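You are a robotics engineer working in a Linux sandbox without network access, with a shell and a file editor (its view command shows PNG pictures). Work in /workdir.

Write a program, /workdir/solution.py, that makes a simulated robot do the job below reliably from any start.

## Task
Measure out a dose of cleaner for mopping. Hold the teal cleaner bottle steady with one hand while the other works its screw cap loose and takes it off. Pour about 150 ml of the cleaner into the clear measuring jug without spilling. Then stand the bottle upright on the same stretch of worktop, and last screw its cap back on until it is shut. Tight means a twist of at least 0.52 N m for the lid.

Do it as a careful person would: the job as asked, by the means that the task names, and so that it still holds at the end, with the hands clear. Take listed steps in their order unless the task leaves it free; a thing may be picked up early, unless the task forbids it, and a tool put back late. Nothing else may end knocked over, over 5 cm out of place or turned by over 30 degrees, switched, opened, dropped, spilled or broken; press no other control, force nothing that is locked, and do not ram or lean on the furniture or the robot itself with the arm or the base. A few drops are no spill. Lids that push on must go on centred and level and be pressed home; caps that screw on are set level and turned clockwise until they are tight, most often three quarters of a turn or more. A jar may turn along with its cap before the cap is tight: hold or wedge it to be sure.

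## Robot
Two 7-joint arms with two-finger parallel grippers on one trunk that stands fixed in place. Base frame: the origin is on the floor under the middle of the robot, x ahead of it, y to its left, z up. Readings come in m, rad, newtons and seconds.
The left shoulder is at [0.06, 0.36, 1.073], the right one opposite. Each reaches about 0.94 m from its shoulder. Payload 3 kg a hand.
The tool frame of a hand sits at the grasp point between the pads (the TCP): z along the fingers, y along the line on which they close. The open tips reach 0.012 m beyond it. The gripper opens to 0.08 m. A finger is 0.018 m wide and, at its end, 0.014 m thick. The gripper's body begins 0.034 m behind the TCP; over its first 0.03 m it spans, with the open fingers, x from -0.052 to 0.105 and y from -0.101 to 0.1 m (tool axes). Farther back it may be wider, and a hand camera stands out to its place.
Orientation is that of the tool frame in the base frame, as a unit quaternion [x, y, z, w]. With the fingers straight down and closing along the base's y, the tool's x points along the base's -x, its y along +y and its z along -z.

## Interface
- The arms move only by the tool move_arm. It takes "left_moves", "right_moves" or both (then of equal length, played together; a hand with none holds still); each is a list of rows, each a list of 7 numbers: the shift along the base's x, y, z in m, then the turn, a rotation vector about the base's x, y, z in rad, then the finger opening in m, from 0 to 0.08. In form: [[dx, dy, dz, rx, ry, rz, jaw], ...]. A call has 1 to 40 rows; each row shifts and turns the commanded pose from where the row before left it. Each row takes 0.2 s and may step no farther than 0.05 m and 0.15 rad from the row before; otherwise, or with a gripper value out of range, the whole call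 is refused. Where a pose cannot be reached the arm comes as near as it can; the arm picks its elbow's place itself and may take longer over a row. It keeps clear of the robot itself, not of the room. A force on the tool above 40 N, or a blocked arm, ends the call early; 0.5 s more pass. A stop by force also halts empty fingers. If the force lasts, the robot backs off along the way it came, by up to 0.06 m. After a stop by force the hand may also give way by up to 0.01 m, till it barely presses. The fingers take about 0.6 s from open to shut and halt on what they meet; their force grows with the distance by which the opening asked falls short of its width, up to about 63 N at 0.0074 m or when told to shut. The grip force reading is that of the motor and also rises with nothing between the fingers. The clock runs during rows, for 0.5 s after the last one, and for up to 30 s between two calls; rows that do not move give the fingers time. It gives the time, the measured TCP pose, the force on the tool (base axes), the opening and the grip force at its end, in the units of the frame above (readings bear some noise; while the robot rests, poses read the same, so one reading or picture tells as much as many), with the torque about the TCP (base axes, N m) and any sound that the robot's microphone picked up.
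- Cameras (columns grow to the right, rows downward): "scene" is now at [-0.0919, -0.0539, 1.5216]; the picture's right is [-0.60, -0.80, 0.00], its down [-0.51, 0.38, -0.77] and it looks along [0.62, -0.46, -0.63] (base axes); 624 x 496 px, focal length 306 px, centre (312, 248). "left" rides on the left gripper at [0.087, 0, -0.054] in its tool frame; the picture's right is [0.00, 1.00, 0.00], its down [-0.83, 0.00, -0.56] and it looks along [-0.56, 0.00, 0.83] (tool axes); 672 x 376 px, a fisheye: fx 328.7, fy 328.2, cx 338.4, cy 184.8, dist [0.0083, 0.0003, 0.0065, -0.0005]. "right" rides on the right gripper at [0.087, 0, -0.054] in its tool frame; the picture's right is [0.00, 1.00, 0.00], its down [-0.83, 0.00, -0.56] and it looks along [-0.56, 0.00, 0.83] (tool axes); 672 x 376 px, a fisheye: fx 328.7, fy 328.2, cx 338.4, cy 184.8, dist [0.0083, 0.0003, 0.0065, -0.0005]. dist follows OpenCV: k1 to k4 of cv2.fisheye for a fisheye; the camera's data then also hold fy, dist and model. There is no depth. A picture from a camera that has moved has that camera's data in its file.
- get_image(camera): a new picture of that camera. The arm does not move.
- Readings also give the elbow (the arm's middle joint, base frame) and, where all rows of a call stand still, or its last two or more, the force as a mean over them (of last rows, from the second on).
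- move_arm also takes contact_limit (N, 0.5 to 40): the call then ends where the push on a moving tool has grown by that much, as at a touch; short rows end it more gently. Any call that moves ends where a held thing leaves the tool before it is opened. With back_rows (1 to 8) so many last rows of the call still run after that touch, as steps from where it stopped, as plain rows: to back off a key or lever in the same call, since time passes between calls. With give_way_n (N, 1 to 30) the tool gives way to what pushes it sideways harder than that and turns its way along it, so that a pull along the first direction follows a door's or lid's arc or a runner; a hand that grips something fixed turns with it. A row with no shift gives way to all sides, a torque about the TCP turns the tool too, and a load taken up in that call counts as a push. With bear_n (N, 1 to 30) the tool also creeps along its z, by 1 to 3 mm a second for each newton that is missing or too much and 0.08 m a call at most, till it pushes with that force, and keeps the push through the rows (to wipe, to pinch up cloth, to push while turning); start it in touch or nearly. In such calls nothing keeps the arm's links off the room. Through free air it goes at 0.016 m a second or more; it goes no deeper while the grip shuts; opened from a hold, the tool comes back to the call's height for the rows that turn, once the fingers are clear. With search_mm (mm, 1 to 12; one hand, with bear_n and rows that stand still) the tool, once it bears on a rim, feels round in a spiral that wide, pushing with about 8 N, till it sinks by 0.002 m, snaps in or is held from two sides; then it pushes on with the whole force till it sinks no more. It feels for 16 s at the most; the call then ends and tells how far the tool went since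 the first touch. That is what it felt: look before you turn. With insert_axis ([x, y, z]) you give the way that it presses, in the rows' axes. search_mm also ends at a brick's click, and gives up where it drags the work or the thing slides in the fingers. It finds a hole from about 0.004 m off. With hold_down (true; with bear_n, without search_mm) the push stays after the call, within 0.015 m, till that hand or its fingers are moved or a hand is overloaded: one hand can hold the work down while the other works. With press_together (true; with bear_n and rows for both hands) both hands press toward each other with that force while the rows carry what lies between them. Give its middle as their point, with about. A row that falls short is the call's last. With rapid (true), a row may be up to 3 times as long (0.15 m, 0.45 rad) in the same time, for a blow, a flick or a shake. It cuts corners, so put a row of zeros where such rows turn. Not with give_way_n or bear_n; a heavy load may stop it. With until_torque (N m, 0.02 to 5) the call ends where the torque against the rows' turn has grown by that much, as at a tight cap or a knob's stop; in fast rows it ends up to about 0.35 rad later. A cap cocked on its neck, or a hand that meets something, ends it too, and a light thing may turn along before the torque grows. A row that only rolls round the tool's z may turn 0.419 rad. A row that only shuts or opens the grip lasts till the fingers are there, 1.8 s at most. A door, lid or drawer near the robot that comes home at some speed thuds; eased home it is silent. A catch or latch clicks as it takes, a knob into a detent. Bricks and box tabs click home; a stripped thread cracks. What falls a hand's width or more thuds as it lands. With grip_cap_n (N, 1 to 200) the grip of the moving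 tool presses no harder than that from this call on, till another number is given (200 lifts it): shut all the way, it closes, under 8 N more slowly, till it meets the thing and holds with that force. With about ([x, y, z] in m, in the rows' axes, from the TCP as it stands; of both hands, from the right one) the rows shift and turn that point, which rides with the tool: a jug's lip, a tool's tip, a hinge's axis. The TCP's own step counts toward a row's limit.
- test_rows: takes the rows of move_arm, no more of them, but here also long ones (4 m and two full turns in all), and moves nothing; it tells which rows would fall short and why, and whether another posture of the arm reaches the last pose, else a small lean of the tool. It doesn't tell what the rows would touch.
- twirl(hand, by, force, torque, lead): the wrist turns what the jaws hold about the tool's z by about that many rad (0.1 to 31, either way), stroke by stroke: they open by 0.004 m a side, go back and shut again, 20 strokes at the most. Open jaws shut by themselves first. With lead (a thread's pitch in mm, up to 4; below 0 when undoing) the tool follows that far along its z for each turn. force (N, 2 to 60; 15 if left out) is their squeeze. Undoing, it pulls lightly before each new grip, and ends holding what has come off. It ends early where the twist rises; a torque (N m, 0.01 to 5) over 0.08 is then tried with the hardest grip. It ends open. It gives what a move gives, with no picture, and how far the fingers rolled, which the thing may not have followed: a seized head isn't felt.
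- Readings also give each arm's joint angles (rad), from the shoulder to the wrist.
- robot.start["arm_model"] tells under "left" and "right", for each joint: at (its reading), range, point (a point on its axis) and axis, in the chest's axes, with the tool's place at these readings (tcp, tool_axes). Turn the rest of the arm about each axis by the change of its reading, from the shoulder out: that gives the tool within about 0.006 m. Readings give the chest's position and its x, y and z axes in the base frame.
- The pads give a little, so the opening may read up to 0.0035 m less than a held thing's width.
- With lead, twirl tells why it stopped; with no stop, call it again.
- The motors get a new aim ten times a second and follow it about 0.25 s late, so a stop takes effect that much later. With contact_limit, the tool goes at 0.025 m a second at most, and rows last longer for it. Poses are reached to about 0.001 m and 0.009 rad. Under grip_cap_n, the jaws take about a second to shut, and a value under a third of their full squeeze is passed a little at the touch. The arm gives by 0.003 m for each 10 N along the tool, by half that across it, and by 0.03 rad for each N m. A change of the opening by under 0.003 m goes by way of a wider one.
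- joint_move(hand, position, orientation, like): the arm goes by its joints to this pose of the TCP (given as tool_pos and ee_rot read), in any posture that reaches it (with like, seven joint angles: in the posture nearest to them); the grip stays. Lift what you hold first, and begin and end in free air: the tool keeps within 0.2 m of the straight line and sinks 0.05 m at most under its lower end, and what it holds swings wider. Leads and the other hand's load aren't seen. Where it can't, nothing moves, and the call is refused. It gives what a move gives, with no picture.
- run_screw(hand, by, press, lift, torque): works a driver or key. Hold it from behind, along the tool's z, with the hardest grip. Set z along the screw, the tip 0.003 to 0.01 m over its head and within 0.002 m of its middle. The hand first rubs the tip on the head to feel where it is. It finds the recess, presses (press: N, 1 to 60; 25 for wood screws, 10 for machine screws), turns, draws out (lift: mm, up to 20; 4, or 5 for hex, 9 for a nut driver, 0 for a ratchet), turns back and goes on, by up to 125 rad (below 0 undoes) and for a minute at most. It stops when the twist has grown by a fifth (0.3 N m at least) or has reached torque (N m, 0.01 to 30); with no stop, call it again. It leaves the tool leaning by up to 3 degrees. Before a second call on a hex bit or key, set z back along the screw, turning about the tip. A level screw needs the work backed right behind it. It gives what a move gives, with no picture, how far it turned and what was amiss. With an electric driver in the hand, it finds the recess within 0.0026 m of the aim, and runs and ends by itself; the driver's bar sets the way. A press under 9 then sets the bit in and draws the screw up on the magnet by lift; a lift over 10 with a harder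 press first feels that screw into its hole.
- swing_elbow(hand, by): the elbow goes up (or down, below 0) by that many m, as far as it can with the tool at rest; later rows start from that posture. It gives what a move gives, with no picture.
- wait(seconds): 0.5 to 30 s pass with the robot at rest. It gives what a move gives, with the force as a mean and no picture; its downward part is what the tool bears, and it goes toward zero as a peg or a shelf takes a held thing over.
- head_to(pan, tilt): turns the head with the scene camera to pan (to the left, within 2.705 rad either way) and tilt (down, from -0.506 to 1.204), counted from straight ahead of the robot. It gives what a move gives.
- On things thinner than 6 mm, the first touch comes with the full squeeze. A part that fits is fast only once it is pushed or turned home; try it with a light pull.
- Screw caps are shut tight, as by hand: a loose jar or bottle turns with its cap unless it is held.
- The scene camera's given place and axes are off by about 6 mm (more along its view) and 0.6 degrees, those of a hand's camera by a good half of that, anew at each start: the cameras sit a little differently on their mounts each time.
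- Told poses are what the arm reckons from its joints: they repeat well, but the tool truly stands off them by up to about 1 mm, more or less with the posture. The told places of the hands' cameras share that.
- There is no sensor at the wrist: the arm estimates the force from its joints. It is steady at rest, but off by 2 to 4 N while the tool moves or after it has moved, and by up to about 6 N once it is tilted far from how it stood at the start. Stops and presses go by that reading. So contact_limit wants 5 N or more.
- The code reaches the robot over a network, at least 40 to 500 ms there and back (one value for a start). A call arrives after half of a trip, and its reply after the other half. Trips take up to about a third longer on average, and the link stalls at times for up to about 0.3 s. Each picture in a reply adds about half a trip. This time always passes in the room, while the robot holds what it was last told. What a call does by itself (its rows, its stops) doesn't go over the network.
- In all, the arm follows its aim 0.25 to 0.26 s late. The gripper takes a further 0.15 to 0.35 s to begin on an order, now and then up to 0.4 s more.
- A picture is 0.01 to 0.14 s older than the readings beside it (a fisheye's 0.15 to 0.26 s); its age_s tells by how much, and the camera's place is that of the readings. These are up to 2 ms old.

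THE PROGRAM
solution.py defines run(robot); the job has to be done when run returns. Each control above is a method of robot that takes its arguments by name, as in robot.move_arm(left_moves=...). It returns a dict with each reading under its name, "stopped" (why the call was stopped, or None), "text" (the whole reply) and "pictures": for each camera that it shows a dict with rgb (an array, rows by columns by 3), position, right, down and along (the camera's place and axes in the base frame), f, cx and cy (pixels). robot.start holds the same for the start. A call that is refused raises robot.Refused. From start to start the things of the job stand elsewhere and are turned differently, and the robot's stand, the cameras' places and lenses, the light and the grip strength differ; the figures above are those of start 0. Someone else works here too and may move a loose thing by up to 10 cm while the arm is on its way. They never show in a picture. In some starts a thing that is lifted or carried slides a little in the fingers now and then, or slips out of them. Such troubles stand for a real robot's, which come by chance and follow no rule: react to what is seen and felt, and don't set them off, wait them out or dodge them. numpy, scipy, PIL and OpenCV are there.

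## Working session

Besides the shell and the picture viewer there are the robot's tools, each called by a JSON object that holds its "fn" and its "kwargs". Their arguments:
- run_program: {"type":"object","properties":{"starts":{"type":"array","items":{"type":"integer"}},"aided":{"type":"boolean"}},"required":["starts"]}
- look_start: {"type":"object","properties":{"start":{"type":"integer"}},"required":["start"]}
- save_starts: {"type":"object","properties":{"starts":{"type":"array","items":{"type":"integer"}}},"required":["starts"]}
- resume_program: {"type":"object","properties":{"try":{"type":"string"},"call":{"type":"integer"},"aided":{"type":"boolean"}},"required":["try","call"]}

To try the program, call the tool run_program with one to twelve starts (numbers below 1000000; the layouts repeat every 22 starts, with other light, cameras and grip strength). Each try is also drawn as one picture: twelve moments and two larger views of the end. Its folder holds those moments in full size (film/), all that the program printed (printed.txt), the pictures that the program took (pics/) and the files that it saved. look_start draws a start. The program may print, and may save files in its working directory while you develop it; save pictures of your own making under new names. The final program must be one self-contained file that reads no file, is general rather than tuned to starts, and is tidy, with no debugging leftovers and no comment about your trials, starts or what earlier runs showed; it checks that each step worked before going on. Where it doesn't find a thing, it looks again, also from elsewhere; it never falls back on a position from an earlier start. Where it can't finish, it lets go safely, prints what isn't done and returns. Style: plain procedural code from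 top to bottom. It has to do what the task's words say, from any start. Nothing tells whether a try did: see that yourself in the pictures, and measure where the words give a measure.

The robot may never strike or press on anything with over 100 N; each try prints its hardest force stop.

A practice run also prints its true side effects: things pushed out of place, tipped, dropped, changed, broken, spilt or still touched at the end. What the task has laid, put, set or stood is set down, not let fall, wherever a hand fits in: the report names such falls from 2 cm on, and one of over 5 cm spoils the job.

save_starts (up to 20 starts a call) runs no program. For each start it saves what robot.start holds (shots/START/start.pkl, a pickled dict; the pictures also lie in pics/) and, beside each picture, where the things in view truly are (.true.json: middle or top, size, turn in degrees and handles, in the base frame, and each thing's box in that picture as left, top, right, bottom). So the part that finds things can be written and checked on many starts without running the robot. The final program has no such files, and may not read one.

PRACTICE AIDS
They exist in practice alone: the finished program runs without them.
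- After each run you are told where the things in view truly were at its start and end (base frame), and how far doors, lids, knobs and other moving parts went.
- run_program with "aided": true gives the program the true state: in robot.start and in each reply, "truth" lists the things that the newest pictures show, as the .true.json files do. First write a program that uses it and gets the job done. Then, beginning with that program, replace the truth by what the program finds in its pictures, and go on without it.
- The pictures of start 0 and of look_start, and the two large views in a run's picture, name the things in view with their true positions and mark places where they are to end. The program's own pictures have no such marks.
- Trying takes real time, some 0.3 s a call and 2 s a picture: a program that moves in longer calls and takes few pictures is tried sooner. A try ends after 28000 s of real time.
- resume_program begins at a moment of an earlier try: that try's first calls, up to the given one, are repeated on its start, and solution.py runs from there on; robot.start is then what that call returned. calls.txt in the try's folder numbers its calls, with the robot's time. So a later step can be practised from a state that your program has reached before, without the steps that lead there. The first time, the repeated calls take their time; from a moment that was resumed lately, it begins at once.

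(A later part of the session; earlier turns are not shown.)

```bash
cd /workdir; F='s/the force on the tool changed by as much as was asked; the commanded pose now lies on the row.s l[a-z]*//'; grep -n -A200 "=== done take_cap_off" runs/030_start221/trace.txt | cut -c1-260 | sed "$F" | head -150
```

```text
41:=== done take_cap_off at call 42
42-    {'cost': 1.98, 'holder': 'right', 'capper': 'left', 'spot': [0.6, 0.14, 0.91], 'azimuth': -0.37, 'heading': -1.56, 'roll': 1.0}
43-#43 jm left travel<bring_cap<prepare_pour<measure_out posture off 0.08  |l [0.634 0.101 1.267] y117 t11
44-#44 jm left travel<bring_cap<prepare_pour<measure_out posture off 0.00  |l [0.65  0.071 1.339] y84 t23
45-#45 jm left travel<bring_cap<prepare_pour<measure_out posture off 0.05  |l [0.665 0.045 1.332] y56 t26
46-#46 jm left travel<bring_cap<prepare_pour<measure_out posture off 0.00  |l [0.682 0.024 1.327] y31 t29
47-#47 jm left travel<bring_cap<prepare_pour<measure_out posture off 0.01  |l [0.733 0.039 1.258] y4 t29
48-#48 jm left travel<bring_cap<prepare_pour<measure_out posture off 0.01  |l [0.777 0.061 1.19 ] y-22 t32
49-#49 pic left prepare_pour<measure_out  |l [0.777 0.061 1.189] y-22 t32
50-    jug [ 0.5943 -0.1043  0.9095] 0.493 0.5784 0.0123
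51-#50 pic scene jug_moved<prepare_pour<measure_out  |l [0.777 0.06  1.189] y-22 t32
52-    jug [ 0.7176 -0.212   0.9095] 0.3396 0.3457 0.1726
53-#51 test every row is in reach
54-#52 move_arm carry<carry_to_jug<measure_out t154.8 r [0.5826, 0.1328, 1.0341] F [-2.9, -1.3, -6.2] Tz 0.45 g 0.0592  |c [0.602 0.128 1.054] y168 t0
55-#53 pic right held_pose<slid_badly<carry_to_jug<measure_out 
56-    slid [ 0.0003  0.0006 -0.0003]
57-#54 pic left carry_to_jug<measure_out 
58-    jug [ 0.5929 -0.1043  0.9095] 0.4415 0.6456 0.0123
59-#55 pic scene jug_moved<carry_to_jug<measure_out 
60-    jug [ 0.6886 -0.21    0.9095] 0.1186 0.239 0.1515
61-Could not measure out: the jug is not to be seen.
62-#56 move_arm carry<stand_bottle t156.9 r [0.5826, 0.1328, 1.0341] F [-2.8, -1.2, -6.9] Tz 0.43 g 0.0592 
63-#57 pic right held_pose<slid_badly<stand_bottle 
64-    slid [ 0.0003  0.0007 -0.0011]
65-#58 move_arm carry<stand_bottle t159.3 r [0.5879, 0.1455, 1.0345] F [-3.4, -1.8, -7.5] Tz 0.41 g 0.0592  |c [0.606 0.138 1.055] y159 t0 |l [0.777 0.061 1.189] y-22 t32
66-#59 pic right held_pose<slid_badly<stand_bottle  |c [0.607 0.138 1.055] y159 t0
67-    slid [ 0.0005  0.0013 -0.0005]
68-#60 move_arm shift<set_down<stand_bottle t165.2 r [0.5884, 0.1454, 1.0139] F [-2.6, -1.1, 0.1] Tz 0.36 g 0.0592 ('stopped', "stopped in row 22 (right hand): ")
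69-#61 move_arm set_jaw<stand_bottle t166.9 r [0.5885, 0.1454, 1.0142] F [-3.5, -1.5, 2.7] Tz 0.42 g 0.08 
70-#62 wait grip_anew<stand_bottle t168.6 
71-#63 move_arm shift<grip_anew<stand_bottle t170.3 r [0.5229, 0.1703, 1.0137] F [-2.0, -0.8, 3.1] Tz 0.39 g 0.08 
72-#64 pic right check_bottle<grip_anew<stand_bottle 
73-    bottle [0.6064 0.1347 0.9095] 151.2684 0.0037
74-#65 move_arm grip_body<grip_anew<stand_bottle t171.8 r [0.5247, 0.1695, 1.0145] F [-2.4, -0.3, 1.1] Tz 0.26 g 0.08 
75-#66 move_arm grip_body<grip_anew<stand_bottle t175.5 r [0.5896, 0.1455, 1.0146] F [-3.0, -1.9, 3.5] Tz 0.54 g 0.08 
76-#67 move_arm set_jaw<grip<grip_body<grip_anew t177.3 r [0.5894, 0.1452, 1.0147] F [-2.4, -1.5, 3.5] Tz 0.35 g 0.0594 
77-#68 pic right held_pose<grip_body<grip_anew<stand_bottle 
78-=== done stand_bottle at call 68
79-#69 jm left travel<bring_cap<screw_cap_on posture off 0.01  |l [0.734 0.052 1.252] y8 t26
80-#70 jm left travel<bring_cap<screw_cap_on posture off 0.01  |l [0.684 0.055 1.318] y41 t24
81-#71 jm left travel<bring_cap<screw_cap_on posture off 0.06  |l [0.634 0.047 1.331] y79 t20
82-#72 jm left travel<bring_cap<screw_cap_on posture off 0.12  |l [0.626 0.089 1.263] y115 t10
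83-#73 jm left travel<bring_cap<screw_cap_on posture off 0.02  |l [0.608 0.138 1.202] y150 t1
84-#74 move_arm set_cap<screw_cap_on t188.8 l [0.6066, 0.1384, 1.2072] F [1.0, -1.1, -0.4] Tz 0.04 g 0.0384  |c [0.607 0.139 1.034] y159 t0 |l [0.607 0.138 1.204] y150 t0
85-#75 pic left look_at_neck<set_cap<screw_cap_on  |c [0.607 0.138 1.034] y159 t0
86-    neck [0.6063 0.1396 0.9095] (np.float64(0.8690476190476191), array([0.001 , 0.0009, 0.0036, 0.0098]))
87-#76 move_arm set_cap<screw_cap_on t190.8 l [0.607, 0.138, 1.1736] F [0.2, -0.7, 0.3] Tz 0.17 g 0.0384  |l [0.607 0.138 1.17 ] y150 t0
88-#77 move_arm set_cap<screw_cap_on t195.5 l [0.6071, 0.1384, 1.1567] F [0.8, -0.3, 0.6] Tz 0.17 g 0.0384  |l [0.607 0.138 1.153] y150 t0
89-#78 move_arm set_jaw<screw_cap_on t196.8 l [0.6071, 0.1385, 1.1567] F [0.5, -0.6, 0.2] Tz 0.17 g 0.0381 
90-#79 twirl screw_cap_on t225.7 l [0.6065, 0.138, 1.1535] F [-0.7, 0.1, 0.1] Tz 0.16 g 0.0587 ('stopped', 'the twist at the wrist rose to the torque asked for') ('fingers rolled', '4.957') ('strokes', '4')  |c [0.607 0.139 1.034] y159 t0 |l [0.607 0.139 1.15 
91-=== done screw_cap_on at call 79
92-#80 move_arm set_jaw<let_go_of_cap t226.8 l [0.6065, 0.138, 1.1535] F [-0.8, 0.1, 0.1] Tz 0.15 g 0.0496 
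93-#81 move_arm set_jaw<let_go_of_cap t228.1 l [0.6065, 0.138, 1.1535] F [-0.7, 0.0, 0.4] Tz 0.17 g 0.0638 
94-#82 move_arm set_jaw<let_go_of_cap t229.4 l [0.6065, 0.138, 1.1535] F [-0.8, 0.1, 0.5] Tz 0.16 g 0.0796 
95-#83 move_arm draw_back<let_go_of_cap t233.1 l [0.6061, 0.1382, 1.2236] F [-0.6, 0.4, -0.8] Tz 0.0 g 0.0796 
96-=== done let_go_of_cap at call 83
97-#84 move_arm set_jaw<let_go_of_bottle t234.4 r [0.5893, 0.1453, 1.0146] F [-3.1, -1.5, 2.0] Tz 0.33 g 0.08 
98-#85 move_arm draw_back<let_go_of_bottle t238.9 r [0.5059, 0.1784, 1.0148] F [-3.0, -1.6, 1.9] Tz 0.48 g 0.08 
99-#86 pic left check_bottle<let_go_of_bottle 
100-#87 pic right check_bottle<let_go_of_bottle 
101-    bottle [0.6071 0.1384 0.9095] 160.0446 0.0014
102-=== done let_go_of_bottle at call 87
103-    {'cost': 2.19, 'holder': 'right', 'capper': 'left', 'spot': [0.61, 0.14, 0.91], 'azimuth': -0.39, 'heading': -1.56, 'roll': 1.0}
104-#89 jm left travel<take_hold posture off 0.20 
105-#94 pic left check_bottle<take_hold 
106-#95 pic right check_bottle<take_hold 
107-    bottle [0.6069 0.1386 0.9095] 159.2886 0.0003
108-#96 move_arm grip_body<take_hold t259.1 r [0.5246, 0.1694, 1.0138] F [-1.5, -1.8, 2.2] Tz 0.47 g 0.08 
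109-#97 move_arm grip_body<take_hold t263.0 r [0.5913, 0.1453, 1.0152] F [-2.7, -1.1, 2.8] Tz 0.44 g 0.08 
110-#98 move_arm set_jaw<grip<grip_body<take_hold t264.8 r [0.5912, 0.1451, 1.0154] F [-2.5, -0.4, 1.8] Tz 0.38 g 0.0597 
111-#99 pic right held_pose<grip_body<take_hold 
112-=== done take_hold at call 99
113-#100 move_arm take_cap_off t267.6 l [0.6068, 0.139, 1.1955] F [0.4, -0.5, -0.5] Tz 0.01 g 0.0796 
114-#101 pic left take_cap_off 
115-#102 move_arm take_cap_off t271.3 l [0.607, 0.1378, 1.1959] F [0.2, -0.4, -1.7] Tz 0.15 g 0.0796 
116-#103 pic left take_cap_off 
117-    top [0.6061 0.1391 0.9106]
118-#104 move_arm take_cap_off t273.8 l [0.6061, 0.1395, 1.1965] F [-0.4, -0.7, -0.4] Tz 0.01 g 0.0796 
119-#105 move_arm take_cap_off t276.5 l [0.606, 0.1394, 1.1508] F [-1.7, -1.4, -0.7] Tz -0.03 g 0.0796 
120-#106 move_arm set_jaw<unscrew<take_cap_off t277.4 l [0.606, 0.1393, 1.151] F [-1.5, -1.0, -0.4] Tz 0.0 g 0.0796 
121-#107 twirl unscrew<take_cap_off t318.5 l [0.6072, 0.1408, 1.161] F [0.3, -1.5, -0.2] Tz 0.03 g 0.0389 ('stopped', 'it has come off its thread and is still held') ('fingers rolled', '-8.727') ('strokes', '4')  |c [0.607 0.14  1.034] y161 t0 |l [0.607 0.139 
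122-#108 move_arm set_jaw<grip<unscrew<take_cap_off t319.9 l [0.6072, 0.1408, 1.161] F [0.2, -1.4, -0.3] Tz 0.01 g 0.0389 
123-#109 move_arm shift<unscrew<take_cap_off t322.6 l [0.607, 0.1413, 1.2064] F [0.5, -0.5, -0.5] Tz -0.03 g 0.0387  |l [0.607 0.14  1.203] y-162 t1
124-#110 pic left look_at_neck<unscrew<take_cap_off 
125-    neck [0.6059 0.1411 0.9095] (np.float64(0.9265536723163842), array([0.0022, 0.0009, 0.0037, 0.0231]))
126:=== done take_cap_off at call 110
127-    {'cost': 1.98, 'holder': 'right', 'capper': 'left', 'spot': [0.61, 0.14, 0.91], 'azimuth': -0.35, 'heading': -1.56, 'roll': 1.0}
128-#111 jm left travel<bring_cap<prepare_pour<measure_out posture off 0.07  |l [0.629 0.095 1.271] y165 t11
129-#112 jm left travel<bring_cap<prepare_pour<measure_out posture off 0.01  |l [0.638 0.058 1.347] y132 t22
130-#113 jm left travel<bring_cap<prepare_pour<measure_out posture off 0.04  |l [0.659 0.042 1.344] y102 t25
131-#114 jm left travel<bring_cap<prepare_pour<measure_out posture off 0.01  |l [0.681 0.03  1.343] y74 t29
132-#115 jm left travel<bring_cap<prepare_pour<measure_out posture off 0.02  |l [0.733 0.042 1.266] y46 t29
133-#116 jm left travel<bring_cap<prepare_pour<measure_out posture off 0.01  |l [0.777 0.062 1.188] y20 t32
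134-#117 pic left prepare_pour<measure_out  |l [0.778 0.062 1.189] y20 t32
135-    jug [ 0.5923 -0.099   0.9095] 0.5074 0.5074 0.0071
136-#118 test every row is in reach
137-#119 move_arm carry<carry_to_jug<measure_out t339.6 r [0.5837, 0.1331, 1.0344] F [-2.8, -1.1, -7.4] Tz 0.4 g 0.0595  |c [0.601 0.129 1.053] y168 t1 |l [0.778 0.062 1.188] y20 t32
138-#120 pic right held_pose<slid_badly<carry_to_jug<measure_out 
139-    slid [0.0007 0.0006 0.0089]
140-#121 pic left carry_to_jug<measure_out 
141-    jug [ 0.5929 -0.1044  0.9095] 0.6145 0.6128 0.0124
142-#122 move_arm carry<carry_to_jug<measure_out t342.6 r [0.5736, 0.1141, 1.0343] F [-3.7, -1.0, -5.9] Tz 0.26 g 0.0595  |c [0.592 0.114 1.053] y-179 t1
143-#123 pic right held_pose<slid_badly<carry_to_jug<measure_out 
144-    slid [ 0.0007 -0.0001  0.0193]
145-#124 pic left carry_to_jug<measure_out 
146-    jug [ 0.5929 -0.1044  0.9095] 0.6164 0.6149 0.0124
147-#125 move_arm carry<carry_to_jug<measure_out t348.8 r [0.5727, 0.0821, 1.1114] F [-2.1, -1.1, -7.0] Tz 0.33 g 0.0595  |c [0.591 0.066 1.122] y-179 t55
148-#126 pic right held_pose<slid_badly<carry_to_jug<measure_out 
149-    slid [ 0.0003  0.0016 -0.0126]
150-#127 pic left carry_to_jug<measure_out  |c [0.59  0.066 1.122] y-179 t55
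151-    jug [ 0.593  -0.1043  0.9095] 0.6381 0.6354 0.0123
152-#128 move_arm splash<pour<measure_out t356.2 r [0.5746, 0.0823, 1.1125] F [-3.5, -2.3, -6.6] Tz 0.41 g 0.0595  |c [0.593 0.067 1.123] y-179 t55
153-#129 pic left pour<measure_out 
154-    jug [ 0.5936 -0.1037  0.9095] 0.6228 0.6206 0.0117
155-    POUR 70 0.0
156-#130 pic right held_pose<slid_badly<pour<measure_out 
157-    slid [ 0.0004  0.0015 -0.0088]
158-#131 move_arm splash<pour<measure_out t363.9 r [0.5734, 0.0822, 1.1113] F [-2.0, -1.5, -7.3] Tz 0.36 g 0.0595  |c [0.591 0.066 1.122] y-179 t55
159-#132 pic left pour<measure_out 
160-    jug [ 0.5929 -0.1044  0.9095] 0.631 0.628 0.0124
161-    POUR 72.5 0.0
162-#133 pic right held_pose<slid_badly<pour<measure_out 
163-    slid [ 0.0006  0.0018 -0.0123]
164-#134 move_arm splash<pour<measure_out t371.7 r [0.575, 0.0816, 1.1117] F [-2.4, -1.7, -7.2] Tz 0.32 g 0.0588  |c [0.598 0.067 1.122] y-179 t55
165-#135 pic left pour<measure_out 
166-    jug [ 0.5943 -0.103   0.9095] 0.6235 0.6279 0.011
167-    POUR 75.0 0.0
168-#136 pic right held_pose<slid_badly<pour<measure_out 
169-    slid [-0.0002  0.0062  0.0091]
170-#137 move_arm splash<pour<measure_out t379.3 r [0.5667, 0.0827, 1.1121] F [-3.7, -1.2, -7.2] Tz 0.22 g 0.0588  |c [0.589 0.068 1.122] y-179 t55 |l [0.778 0.062 1.188] y21 t32
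171-#138 pic left pour<measure_out 
172-    jug [ 0.5943 -0.103   0.9095] 0.6203 0.6309 0.011
173-    POUR 77.5 3.8386
174-#139 pic right held_pose<slid_badly<pour<measure_out 
175-    slid [-0.0001  0.006   0.0127]
176-#140 move_arm splash<pour<measure_out t385.7 r [0.5663, 0.0738, 1.1138] F [-2.8, -1.4, -6.2] Tz 0.32 g 0.0588 ('stopped', 'stopped in row 24 (left hand): the held thing left the tool; the commanded pose is now the measured one') ('heard', 'thud, thud')  |c
177-#141 move_arm splash<pour<measure_out t386.9 r [0.5662, 0.0812, 1.1117] F [-3.4, -1.7, -6.1] Tz 0.24 g 0.0588  |c [0.589 0.067 1.122] y-179 t55 |l [ 0.69  -0.215  0.924] y-112 t175
178-#142 pic left pour<measure_out  |c [0.589 0.066 1.122] y-179 t55
179-    jug [ 0.5916 -0.1083  0.9095] 0.4537 0.5479 0.0164
180-#143 pic scene jug_moved<pour<measure_out 
181-    jug [ 0.6936 -0.1977  0.9095] 0.0543 0.3148 0.1455
182-    POUR 80.0 4.359
183-#144 pic right held_pose<slid_badly<pour<measure_out 
184-    slid [-0.0001  0.0063  0.0162]
185-#145 move_arm carry<stand_bottle<measure_out t393.9 r [0.5739, 0.1147, 1.0356] F [-2.9, -1.0, -6.2] Tz 0.23 g 0.0583  |c [0.6   0.115 1.051] y180 t4
186-#146 pic right held_pose<slid_badly<stand_bottle<measure_out 
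187-    slid [-0.0012  0.008   0.071 ]
188-#147 move_arm carry<stand_bottle<measure_out t397.6 r [0.5896, 0.1442, 1.039] F [-2.1, -2.5, -6.1] Tz 0.55 g 0.0583  |c [0.614 0.135 1.054] y160 t4
189-#148 pic right held_pose<slid_badly<stand_bottle<measure_out  |c [0.615 0.135 1.055] y160 t4
190-    slid [-0.0011  0.0081  0.0689]
```

```bash
cd /workdir; F='s/the force on the tool changed by as much as was asked; the commanded pose now lies on the row.s l[a-z]*//'; tail -34 runs/030_start207/trace.txt | cut -c1-360 | sed "$F"; grep -h "twirl screw" runs/030*/trace.txt | sed 's/.*stopped/stopped/' | cut -c1-200;  python3 dev/slide.py 030
```

```text
#92 move_arm set_jaw<grip<grip_body<grip_anew t280.8 r [0.5879, 0.1384, 1.0125] F [-3.2, -3.1, -0.8] Tz 0.29 g 0.0597  |c [0.605 0.134 1.034] y168 t0
#93 pic right held_pose<grip_body<grip_anew<stand_bottle 
=== done measure_out at call 93
=== done stand_bottle at call 93
#94 jm left travel<bring_cap<screw_cap_on posture off 0.01  |l [0.757 0.103 1.191] y30 t26
#95 jm left travel<bring_cap<screw_cap_on posture off 0.04  |l [0.719 0.106 1.194] y62 t20
#96 jm left travel<bring_cap<screw_cap_on posture off 0.05  |l [0.681 0.112 1.198] y98 t13
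#97 jm left travel<bring_cap<screw_cap_on posture off 0.03  |c [0.606 0.134 1.034] y168 t0 |l [0.643 0.121 1.2  ] y132 t6
#98 jm left travel<bring_cap<screw_cap_on posture off 0.07  |l [0.606 0.135 1.204] y166 t0
#99 move_arm set_cap<screw_cap_on t292.8 l [0.6053, 0.136, 1.2064] F [1.5, 0.1, -0.1] Tz -0.18 g 0.0391  |l [0.605 0.136 1.203] y166 t1
#100 pic left look_at_neck<set_cap<screw_cap_on  |l [0.605 0.136 1.203] y166 t0
    neck [0.6056 0.1331 0.9076] (np.float64(0.7894736842105263), array([ 0.0031, -0.0007,  0.0042,  0.0317]))
#101 move_arm set_cap<screw_cap_on t295.0 l [0.6035, 0.1343, 1.1735] F [1.3, 0.4, 0.9] Tz 0.0 g 0.0391  |c [0.605 0.134 1.034] y168 t0 |l [0.604 0.134 1.17 ] y166 t0
#102 move_arm set_cap<screw_cap_on t297.5 l [0.6037, 0.1344, 1.1734] F [-0.2, -0.1, 1.5] Tz 0.07 g 0.0391 ('stopped', "stopped in row 8 (left hand): ")  |l [0.604 0.134 1.17 ] y166 t1
#103 move_arm set_jaw<screw_cap_on t299.1 l [0.6037, 0.1343, 1.1734] F [0.5, 0.2, -0.3] Tz -0.04 g 0.0388  |l [0.604 0.134 1.17 ] y166 t0
#104 twirl screw_cap_on t332.9 l [0.6048, 0.1327, 1.1699] F [0.9, -0.2, -0.5] Tz 0.02 g 0.0591 ('fingers rolled', '10.001') ('strokes', '4')  |l [0.605 0.134 1.153] y-28 t0
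#105 move_arm set_jaw<unscrew<screw_cap_on t334.0 l [0.6048, 0.1327, 1.1698] F [1.0, -0.1, -0.7] Tz 0.02 g 0.0591 
#106 twirl unscrew<screw_cap_on t377.2 l [0.6062, 0.1329, 1.1737] F [2.0, -0.3, 1.1] Tz -0.09 g 0.0591 ('stopped', 'it turns too hard, or the strokes slip, at about 1.83 N m') ('fingers rolled', '-3.892') ('strokes', '5')  |c [0.608 0.133 1.034] y170 t0 |l [0.608 0.133 1.153] y-25 t0
#107 twirl unscrew<screw_cap_on t429.1 l [0.6063, 0.1335, 1.1739] F [1.3, -0.4, -0.1] Tz -0.15 g 0.0585 ('stopped', 'it turns too hard, or the strokes slip, at about 1.76 N m') ('fingers rolled', '-4.555') ('strokes', '5')  |c [0.608 0.133 1.034] y169 t0
#108 twirl unscrew<screw_cap_on t511.0 l [0.6048, 0.1353, 1.174] F [1.6, -1.6, 0.9] Tz -0.06 g 0.0585 ('stopped', 'it turns too hard, or the strokes slip, at about 1.71 N m') ('fingers rolled', '-5.882') ('strokes', '7')  |c [0.607 0.133 1.034] y170 t0 |l [0.607 0.133 1.153] y-24 t0
Could not screw cap on: the cap does not come off.
#109 move_arm set_jaw<let_go_of_cap t512.3 l [0.6048, 0.1353, 1.1739] F [1.7, -1.4, 0.7] Tz -0.04 g 0.0496 
#110 move_arm set_jaw<let_go_of_cap t513.6 l [0.6048, 0.1352, 1.1739] F [1.2, -1.4, 0.7] Tz -0.04 g 0.0636 
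#111 move_arm set_jaw<let_go_of_cap t515.1 l [0.6048, 0.1352, 1.1739] F [1.6, -0.9, 0.8] Tz -0.07 g 0.0796 
#112 move_arm draw_back<let_go_of_cap t519.0 l [0.6048, 0.135, 1.2438] F [1.6, -1.9, -0.5] Tz -0.21 g 0.0796 
=== done let_go_of_cap at call 112
#113 move_arm set_jaw<let_go_of_bottle t520.7 r [0.5885, 0.1378, 1.0123] F [-3.3, -3.3, -1.5] Tz 0.23 g 0.08 
#114 move_arm draw_back<let_go_of_bottle t525.4 r [0.5005, 0.1575, 1.0125] F [-2.6, -3.3, -1.5] Tz 0.26 g 0.08 
#115 pic left check_bottle<let_go_of_bottle 
#116 pic right check_bottle<let_go_of_bottle 
    bottle [0.6096 0.1327 0.9076] 169.9546 0.0041
=== done let_go_of_bottle at call 116
The jug holds about 146 ml of cleaner.
Not done: the cap is not on tight.
#104 twirl screw_cap_on t332.9 l [0.6048, 0.1327, 1.1699] F [0.9, -0.2, -0.5] Tz 0.02 g 0.0591 ('fingers rolled', '10.001') ('strokes', '4')  |l [0.605 0.134 1.153] y-28 t0
stopped', 'the twist at the wrist rose to the torque asked for') ('fingers rolled', '4.538') ('strokes', '3')  |l [0.612 0.057 1.15 ] y-95 t0
stopped', 'the twist at the wrist rose to the torque asked for') ('fingers rolled', '4.084') ('strokes', '4')  |l [ 0.611 -0.039  1.15 ] y33 t0
stopped', 'the twist at the wrist rose to the torque asked for') ('fingers rolled', '4.451') ('strokes', '4')  |c [ 0.695 -0.079  1.034] y-134 t0 |l [ 0.695 -0.079  1.15 ] y-67 t0
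stopped', 'the twist at the wrist rose to the torque asked for') ('fingers rolled', '4.451') ('strokes', '4')  |c [ 0.696 -0.088  1.034] y-151 t0 |l [ 0.696 -0.088  1.15 ] y-123 t0
stopped', 'the twist at the wrist rose to the torque asked for') ('fingers rolled', '4.451') ('strokes', '4')  |c [0.604 0.018 1.034] y39 t1 |l [0.602 0.017 1.15 ] y108 t1
stopped', 'the twist at the wrist rose to the torque asked for') ('fingers rolled', '9.285') ('strokes', '5')  |l [0.609 0.14  1.15 ] y0 t0
stopped', 'the twist at the wrist rose to the torque asked for') ('fingers rolled', '4.451') ('strokes', '4')  |c [0.621 0.035 1.035] y37 t1 |l [0.619 0.033 1.15 ] y135 t1
stopped', 'the twist at the wrist rose to the torque asked for') ('fingers rolled', '4.451') ('strokes', '4')  |c [0.615 0.082 1.034] y175 t0 |l [0.615 0.082 1.15 ] y-141 t0
stopped', 'the twist at the wrist rose to the torque asked for') ('fingers rolled', '4.084') ('strokes', '4')  |l [ 0.554 -0.299  1.15 ] y92 t0
stopped', 'the twist at the wrist rose to the torque asked for') ('fingers rolled', '4.957') ('strokes', '4')  |c [0.607 0.139 1.034] y159 t0 |l [0.607 0.139 1.15 ] y-142 t0
stopped', 'the twist at the wrist rose to the torque asked for') ('fingers rolled', '4.451') ('strokes', '4')  |l [0.695 0.213 1.15 ] y59 t0
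030_start207
  #42 travel<bring_cap<prepare_ lid slid [2.6 0.7 0.4] tilt 32
  #98 travel<bring_cap<screw_ca lid slid [-2.5  0.1 -0.2] tilt 0
030_start212
  #87 carry<stand_bottle<measur cleaner bottle slid [-2.7  0.3  4.8] tilt 3
030_start213
030_start214
030_start215
030_start216
030_start217
030_start218
  #70 splash<pour<measure_out cleaner bottle slid [-1.   0.9  6.7] tilt 55
  #98 splash<pour<measure_out cleaner bottle slid [-1.5  0.4  4.7] tilt 55
030_start219
030_start220
  #68 splash<pour<measure_out cleaner bottle slid [-0.9 -0.3  3.9] tilt 55
030_start221
  #134 splash<pour<measure_out cleaner bottle slid [-1.  -0.1  4.5] tilt 55
  #140 splash<pour<measure_out thud, thud stopped in row 24 (left hand): the held thing left the tool; the comma
  #145 carry<stand_bottle<measur cleaner bottle slid [-2.6 -0.2  3.2] tilt 4
  #150 set_jaw<stand_bottle<meas cleaner bottle moved [-5.  1. -2.] tilt 0 near 0.03
  #167 carry<carry_to_jug<measur measuring jug moved [  7. -62.   0.] tilt 0 near 0.12
030_start222
  #98 carry<stand_bottle<measur cleaner bottle slid [-0.4  0.2  2.7] tilt 1
```

```bash
cd /workdir; ls; ls dev; wc -l dev/p_*.py; cat dev/build.py
```

```text
dev
m0.png
m1.png
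m2.png
m3.png
pics
runs
shots
solution.py
start0
summ.py
a1.py
a2.py
a3.py
a4.py
a5.py
base.py
build.py
c1.py
e1.py
e2.py
e3.py
e4.py
e5.py
h1.py
harness.py
j1.py
j2.py
j3.py
l1.py
l2.py
l3.py
l4.py
l5.py
l6.py
lib.py
mont.py
mv.py
p_job.py
p_job_v1.py
p_job_v2.py
p_job_v3.py
p_plan.py
p_plan_v2.py
p_plan_v3.py
p_see.py
p_see_v2.py
p_see_v3.py
pads.npy
slide.py
t1.py
t10.py
t11.py
t12.py
t13.py
t14.py
t15.py
t2.py
t3.py
t4.py
t5.py
t6.py
t7.py
t8.py
t9.py
v1.py
v2.py
v3.py
x1.py
x10.py
x11.py
x2.py
x3.py
x4.py
x5.py
x6.py
x7.py
x8.py
x9.py
   613 dev/p_job.py
   350 dev/p_job_v1.py
   435 dev/p_job_v2.py
   531 dev/p_job_v3.py
   367 dev/p_plan.py
   346 dev/p_plan_v2.py
   367 dev/p_plan_v3.py
   404 dev/p_see.py
   336 dev/p_see_v2.py
   371 dev/p_see_v3.py
  4120 total
"""build.py [steps expr] [state file] [extra file]"""
import sys,pickle,base64,zlib
s=''.join(open('dev/'+f).read() for f in('p_see.py','p_plan.py','p_job.py'))
if len(sys.argv)==1:
    import re; s=re.sub(r'(?m)^ *(note\(|pic\["dbg"\]).*\n','',s); assert 'note(' not in s and 'dbg' not in s
else:
    st=''
    if len(sys.argv)>2 and sys.argv[2]!='-':
        d=pickle.load(open(sys.argv[2],'rb')); print('resume at call',d['n'])
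        d.pop('empty',None)
        st=base64.b64encode(zlib.compress(pickle.dumps(d))).decode()
    s+=open('dev/harness.py').read()
    if len(sys.argv)>3: s+=open(sys.argv[3]).read()
    s+='\nRESUME=%r\nDEV_STEPS=%s\n'%(st,sys.argv[1])
open('solution.py','w').write(s); compile(s,'s','exec')
```

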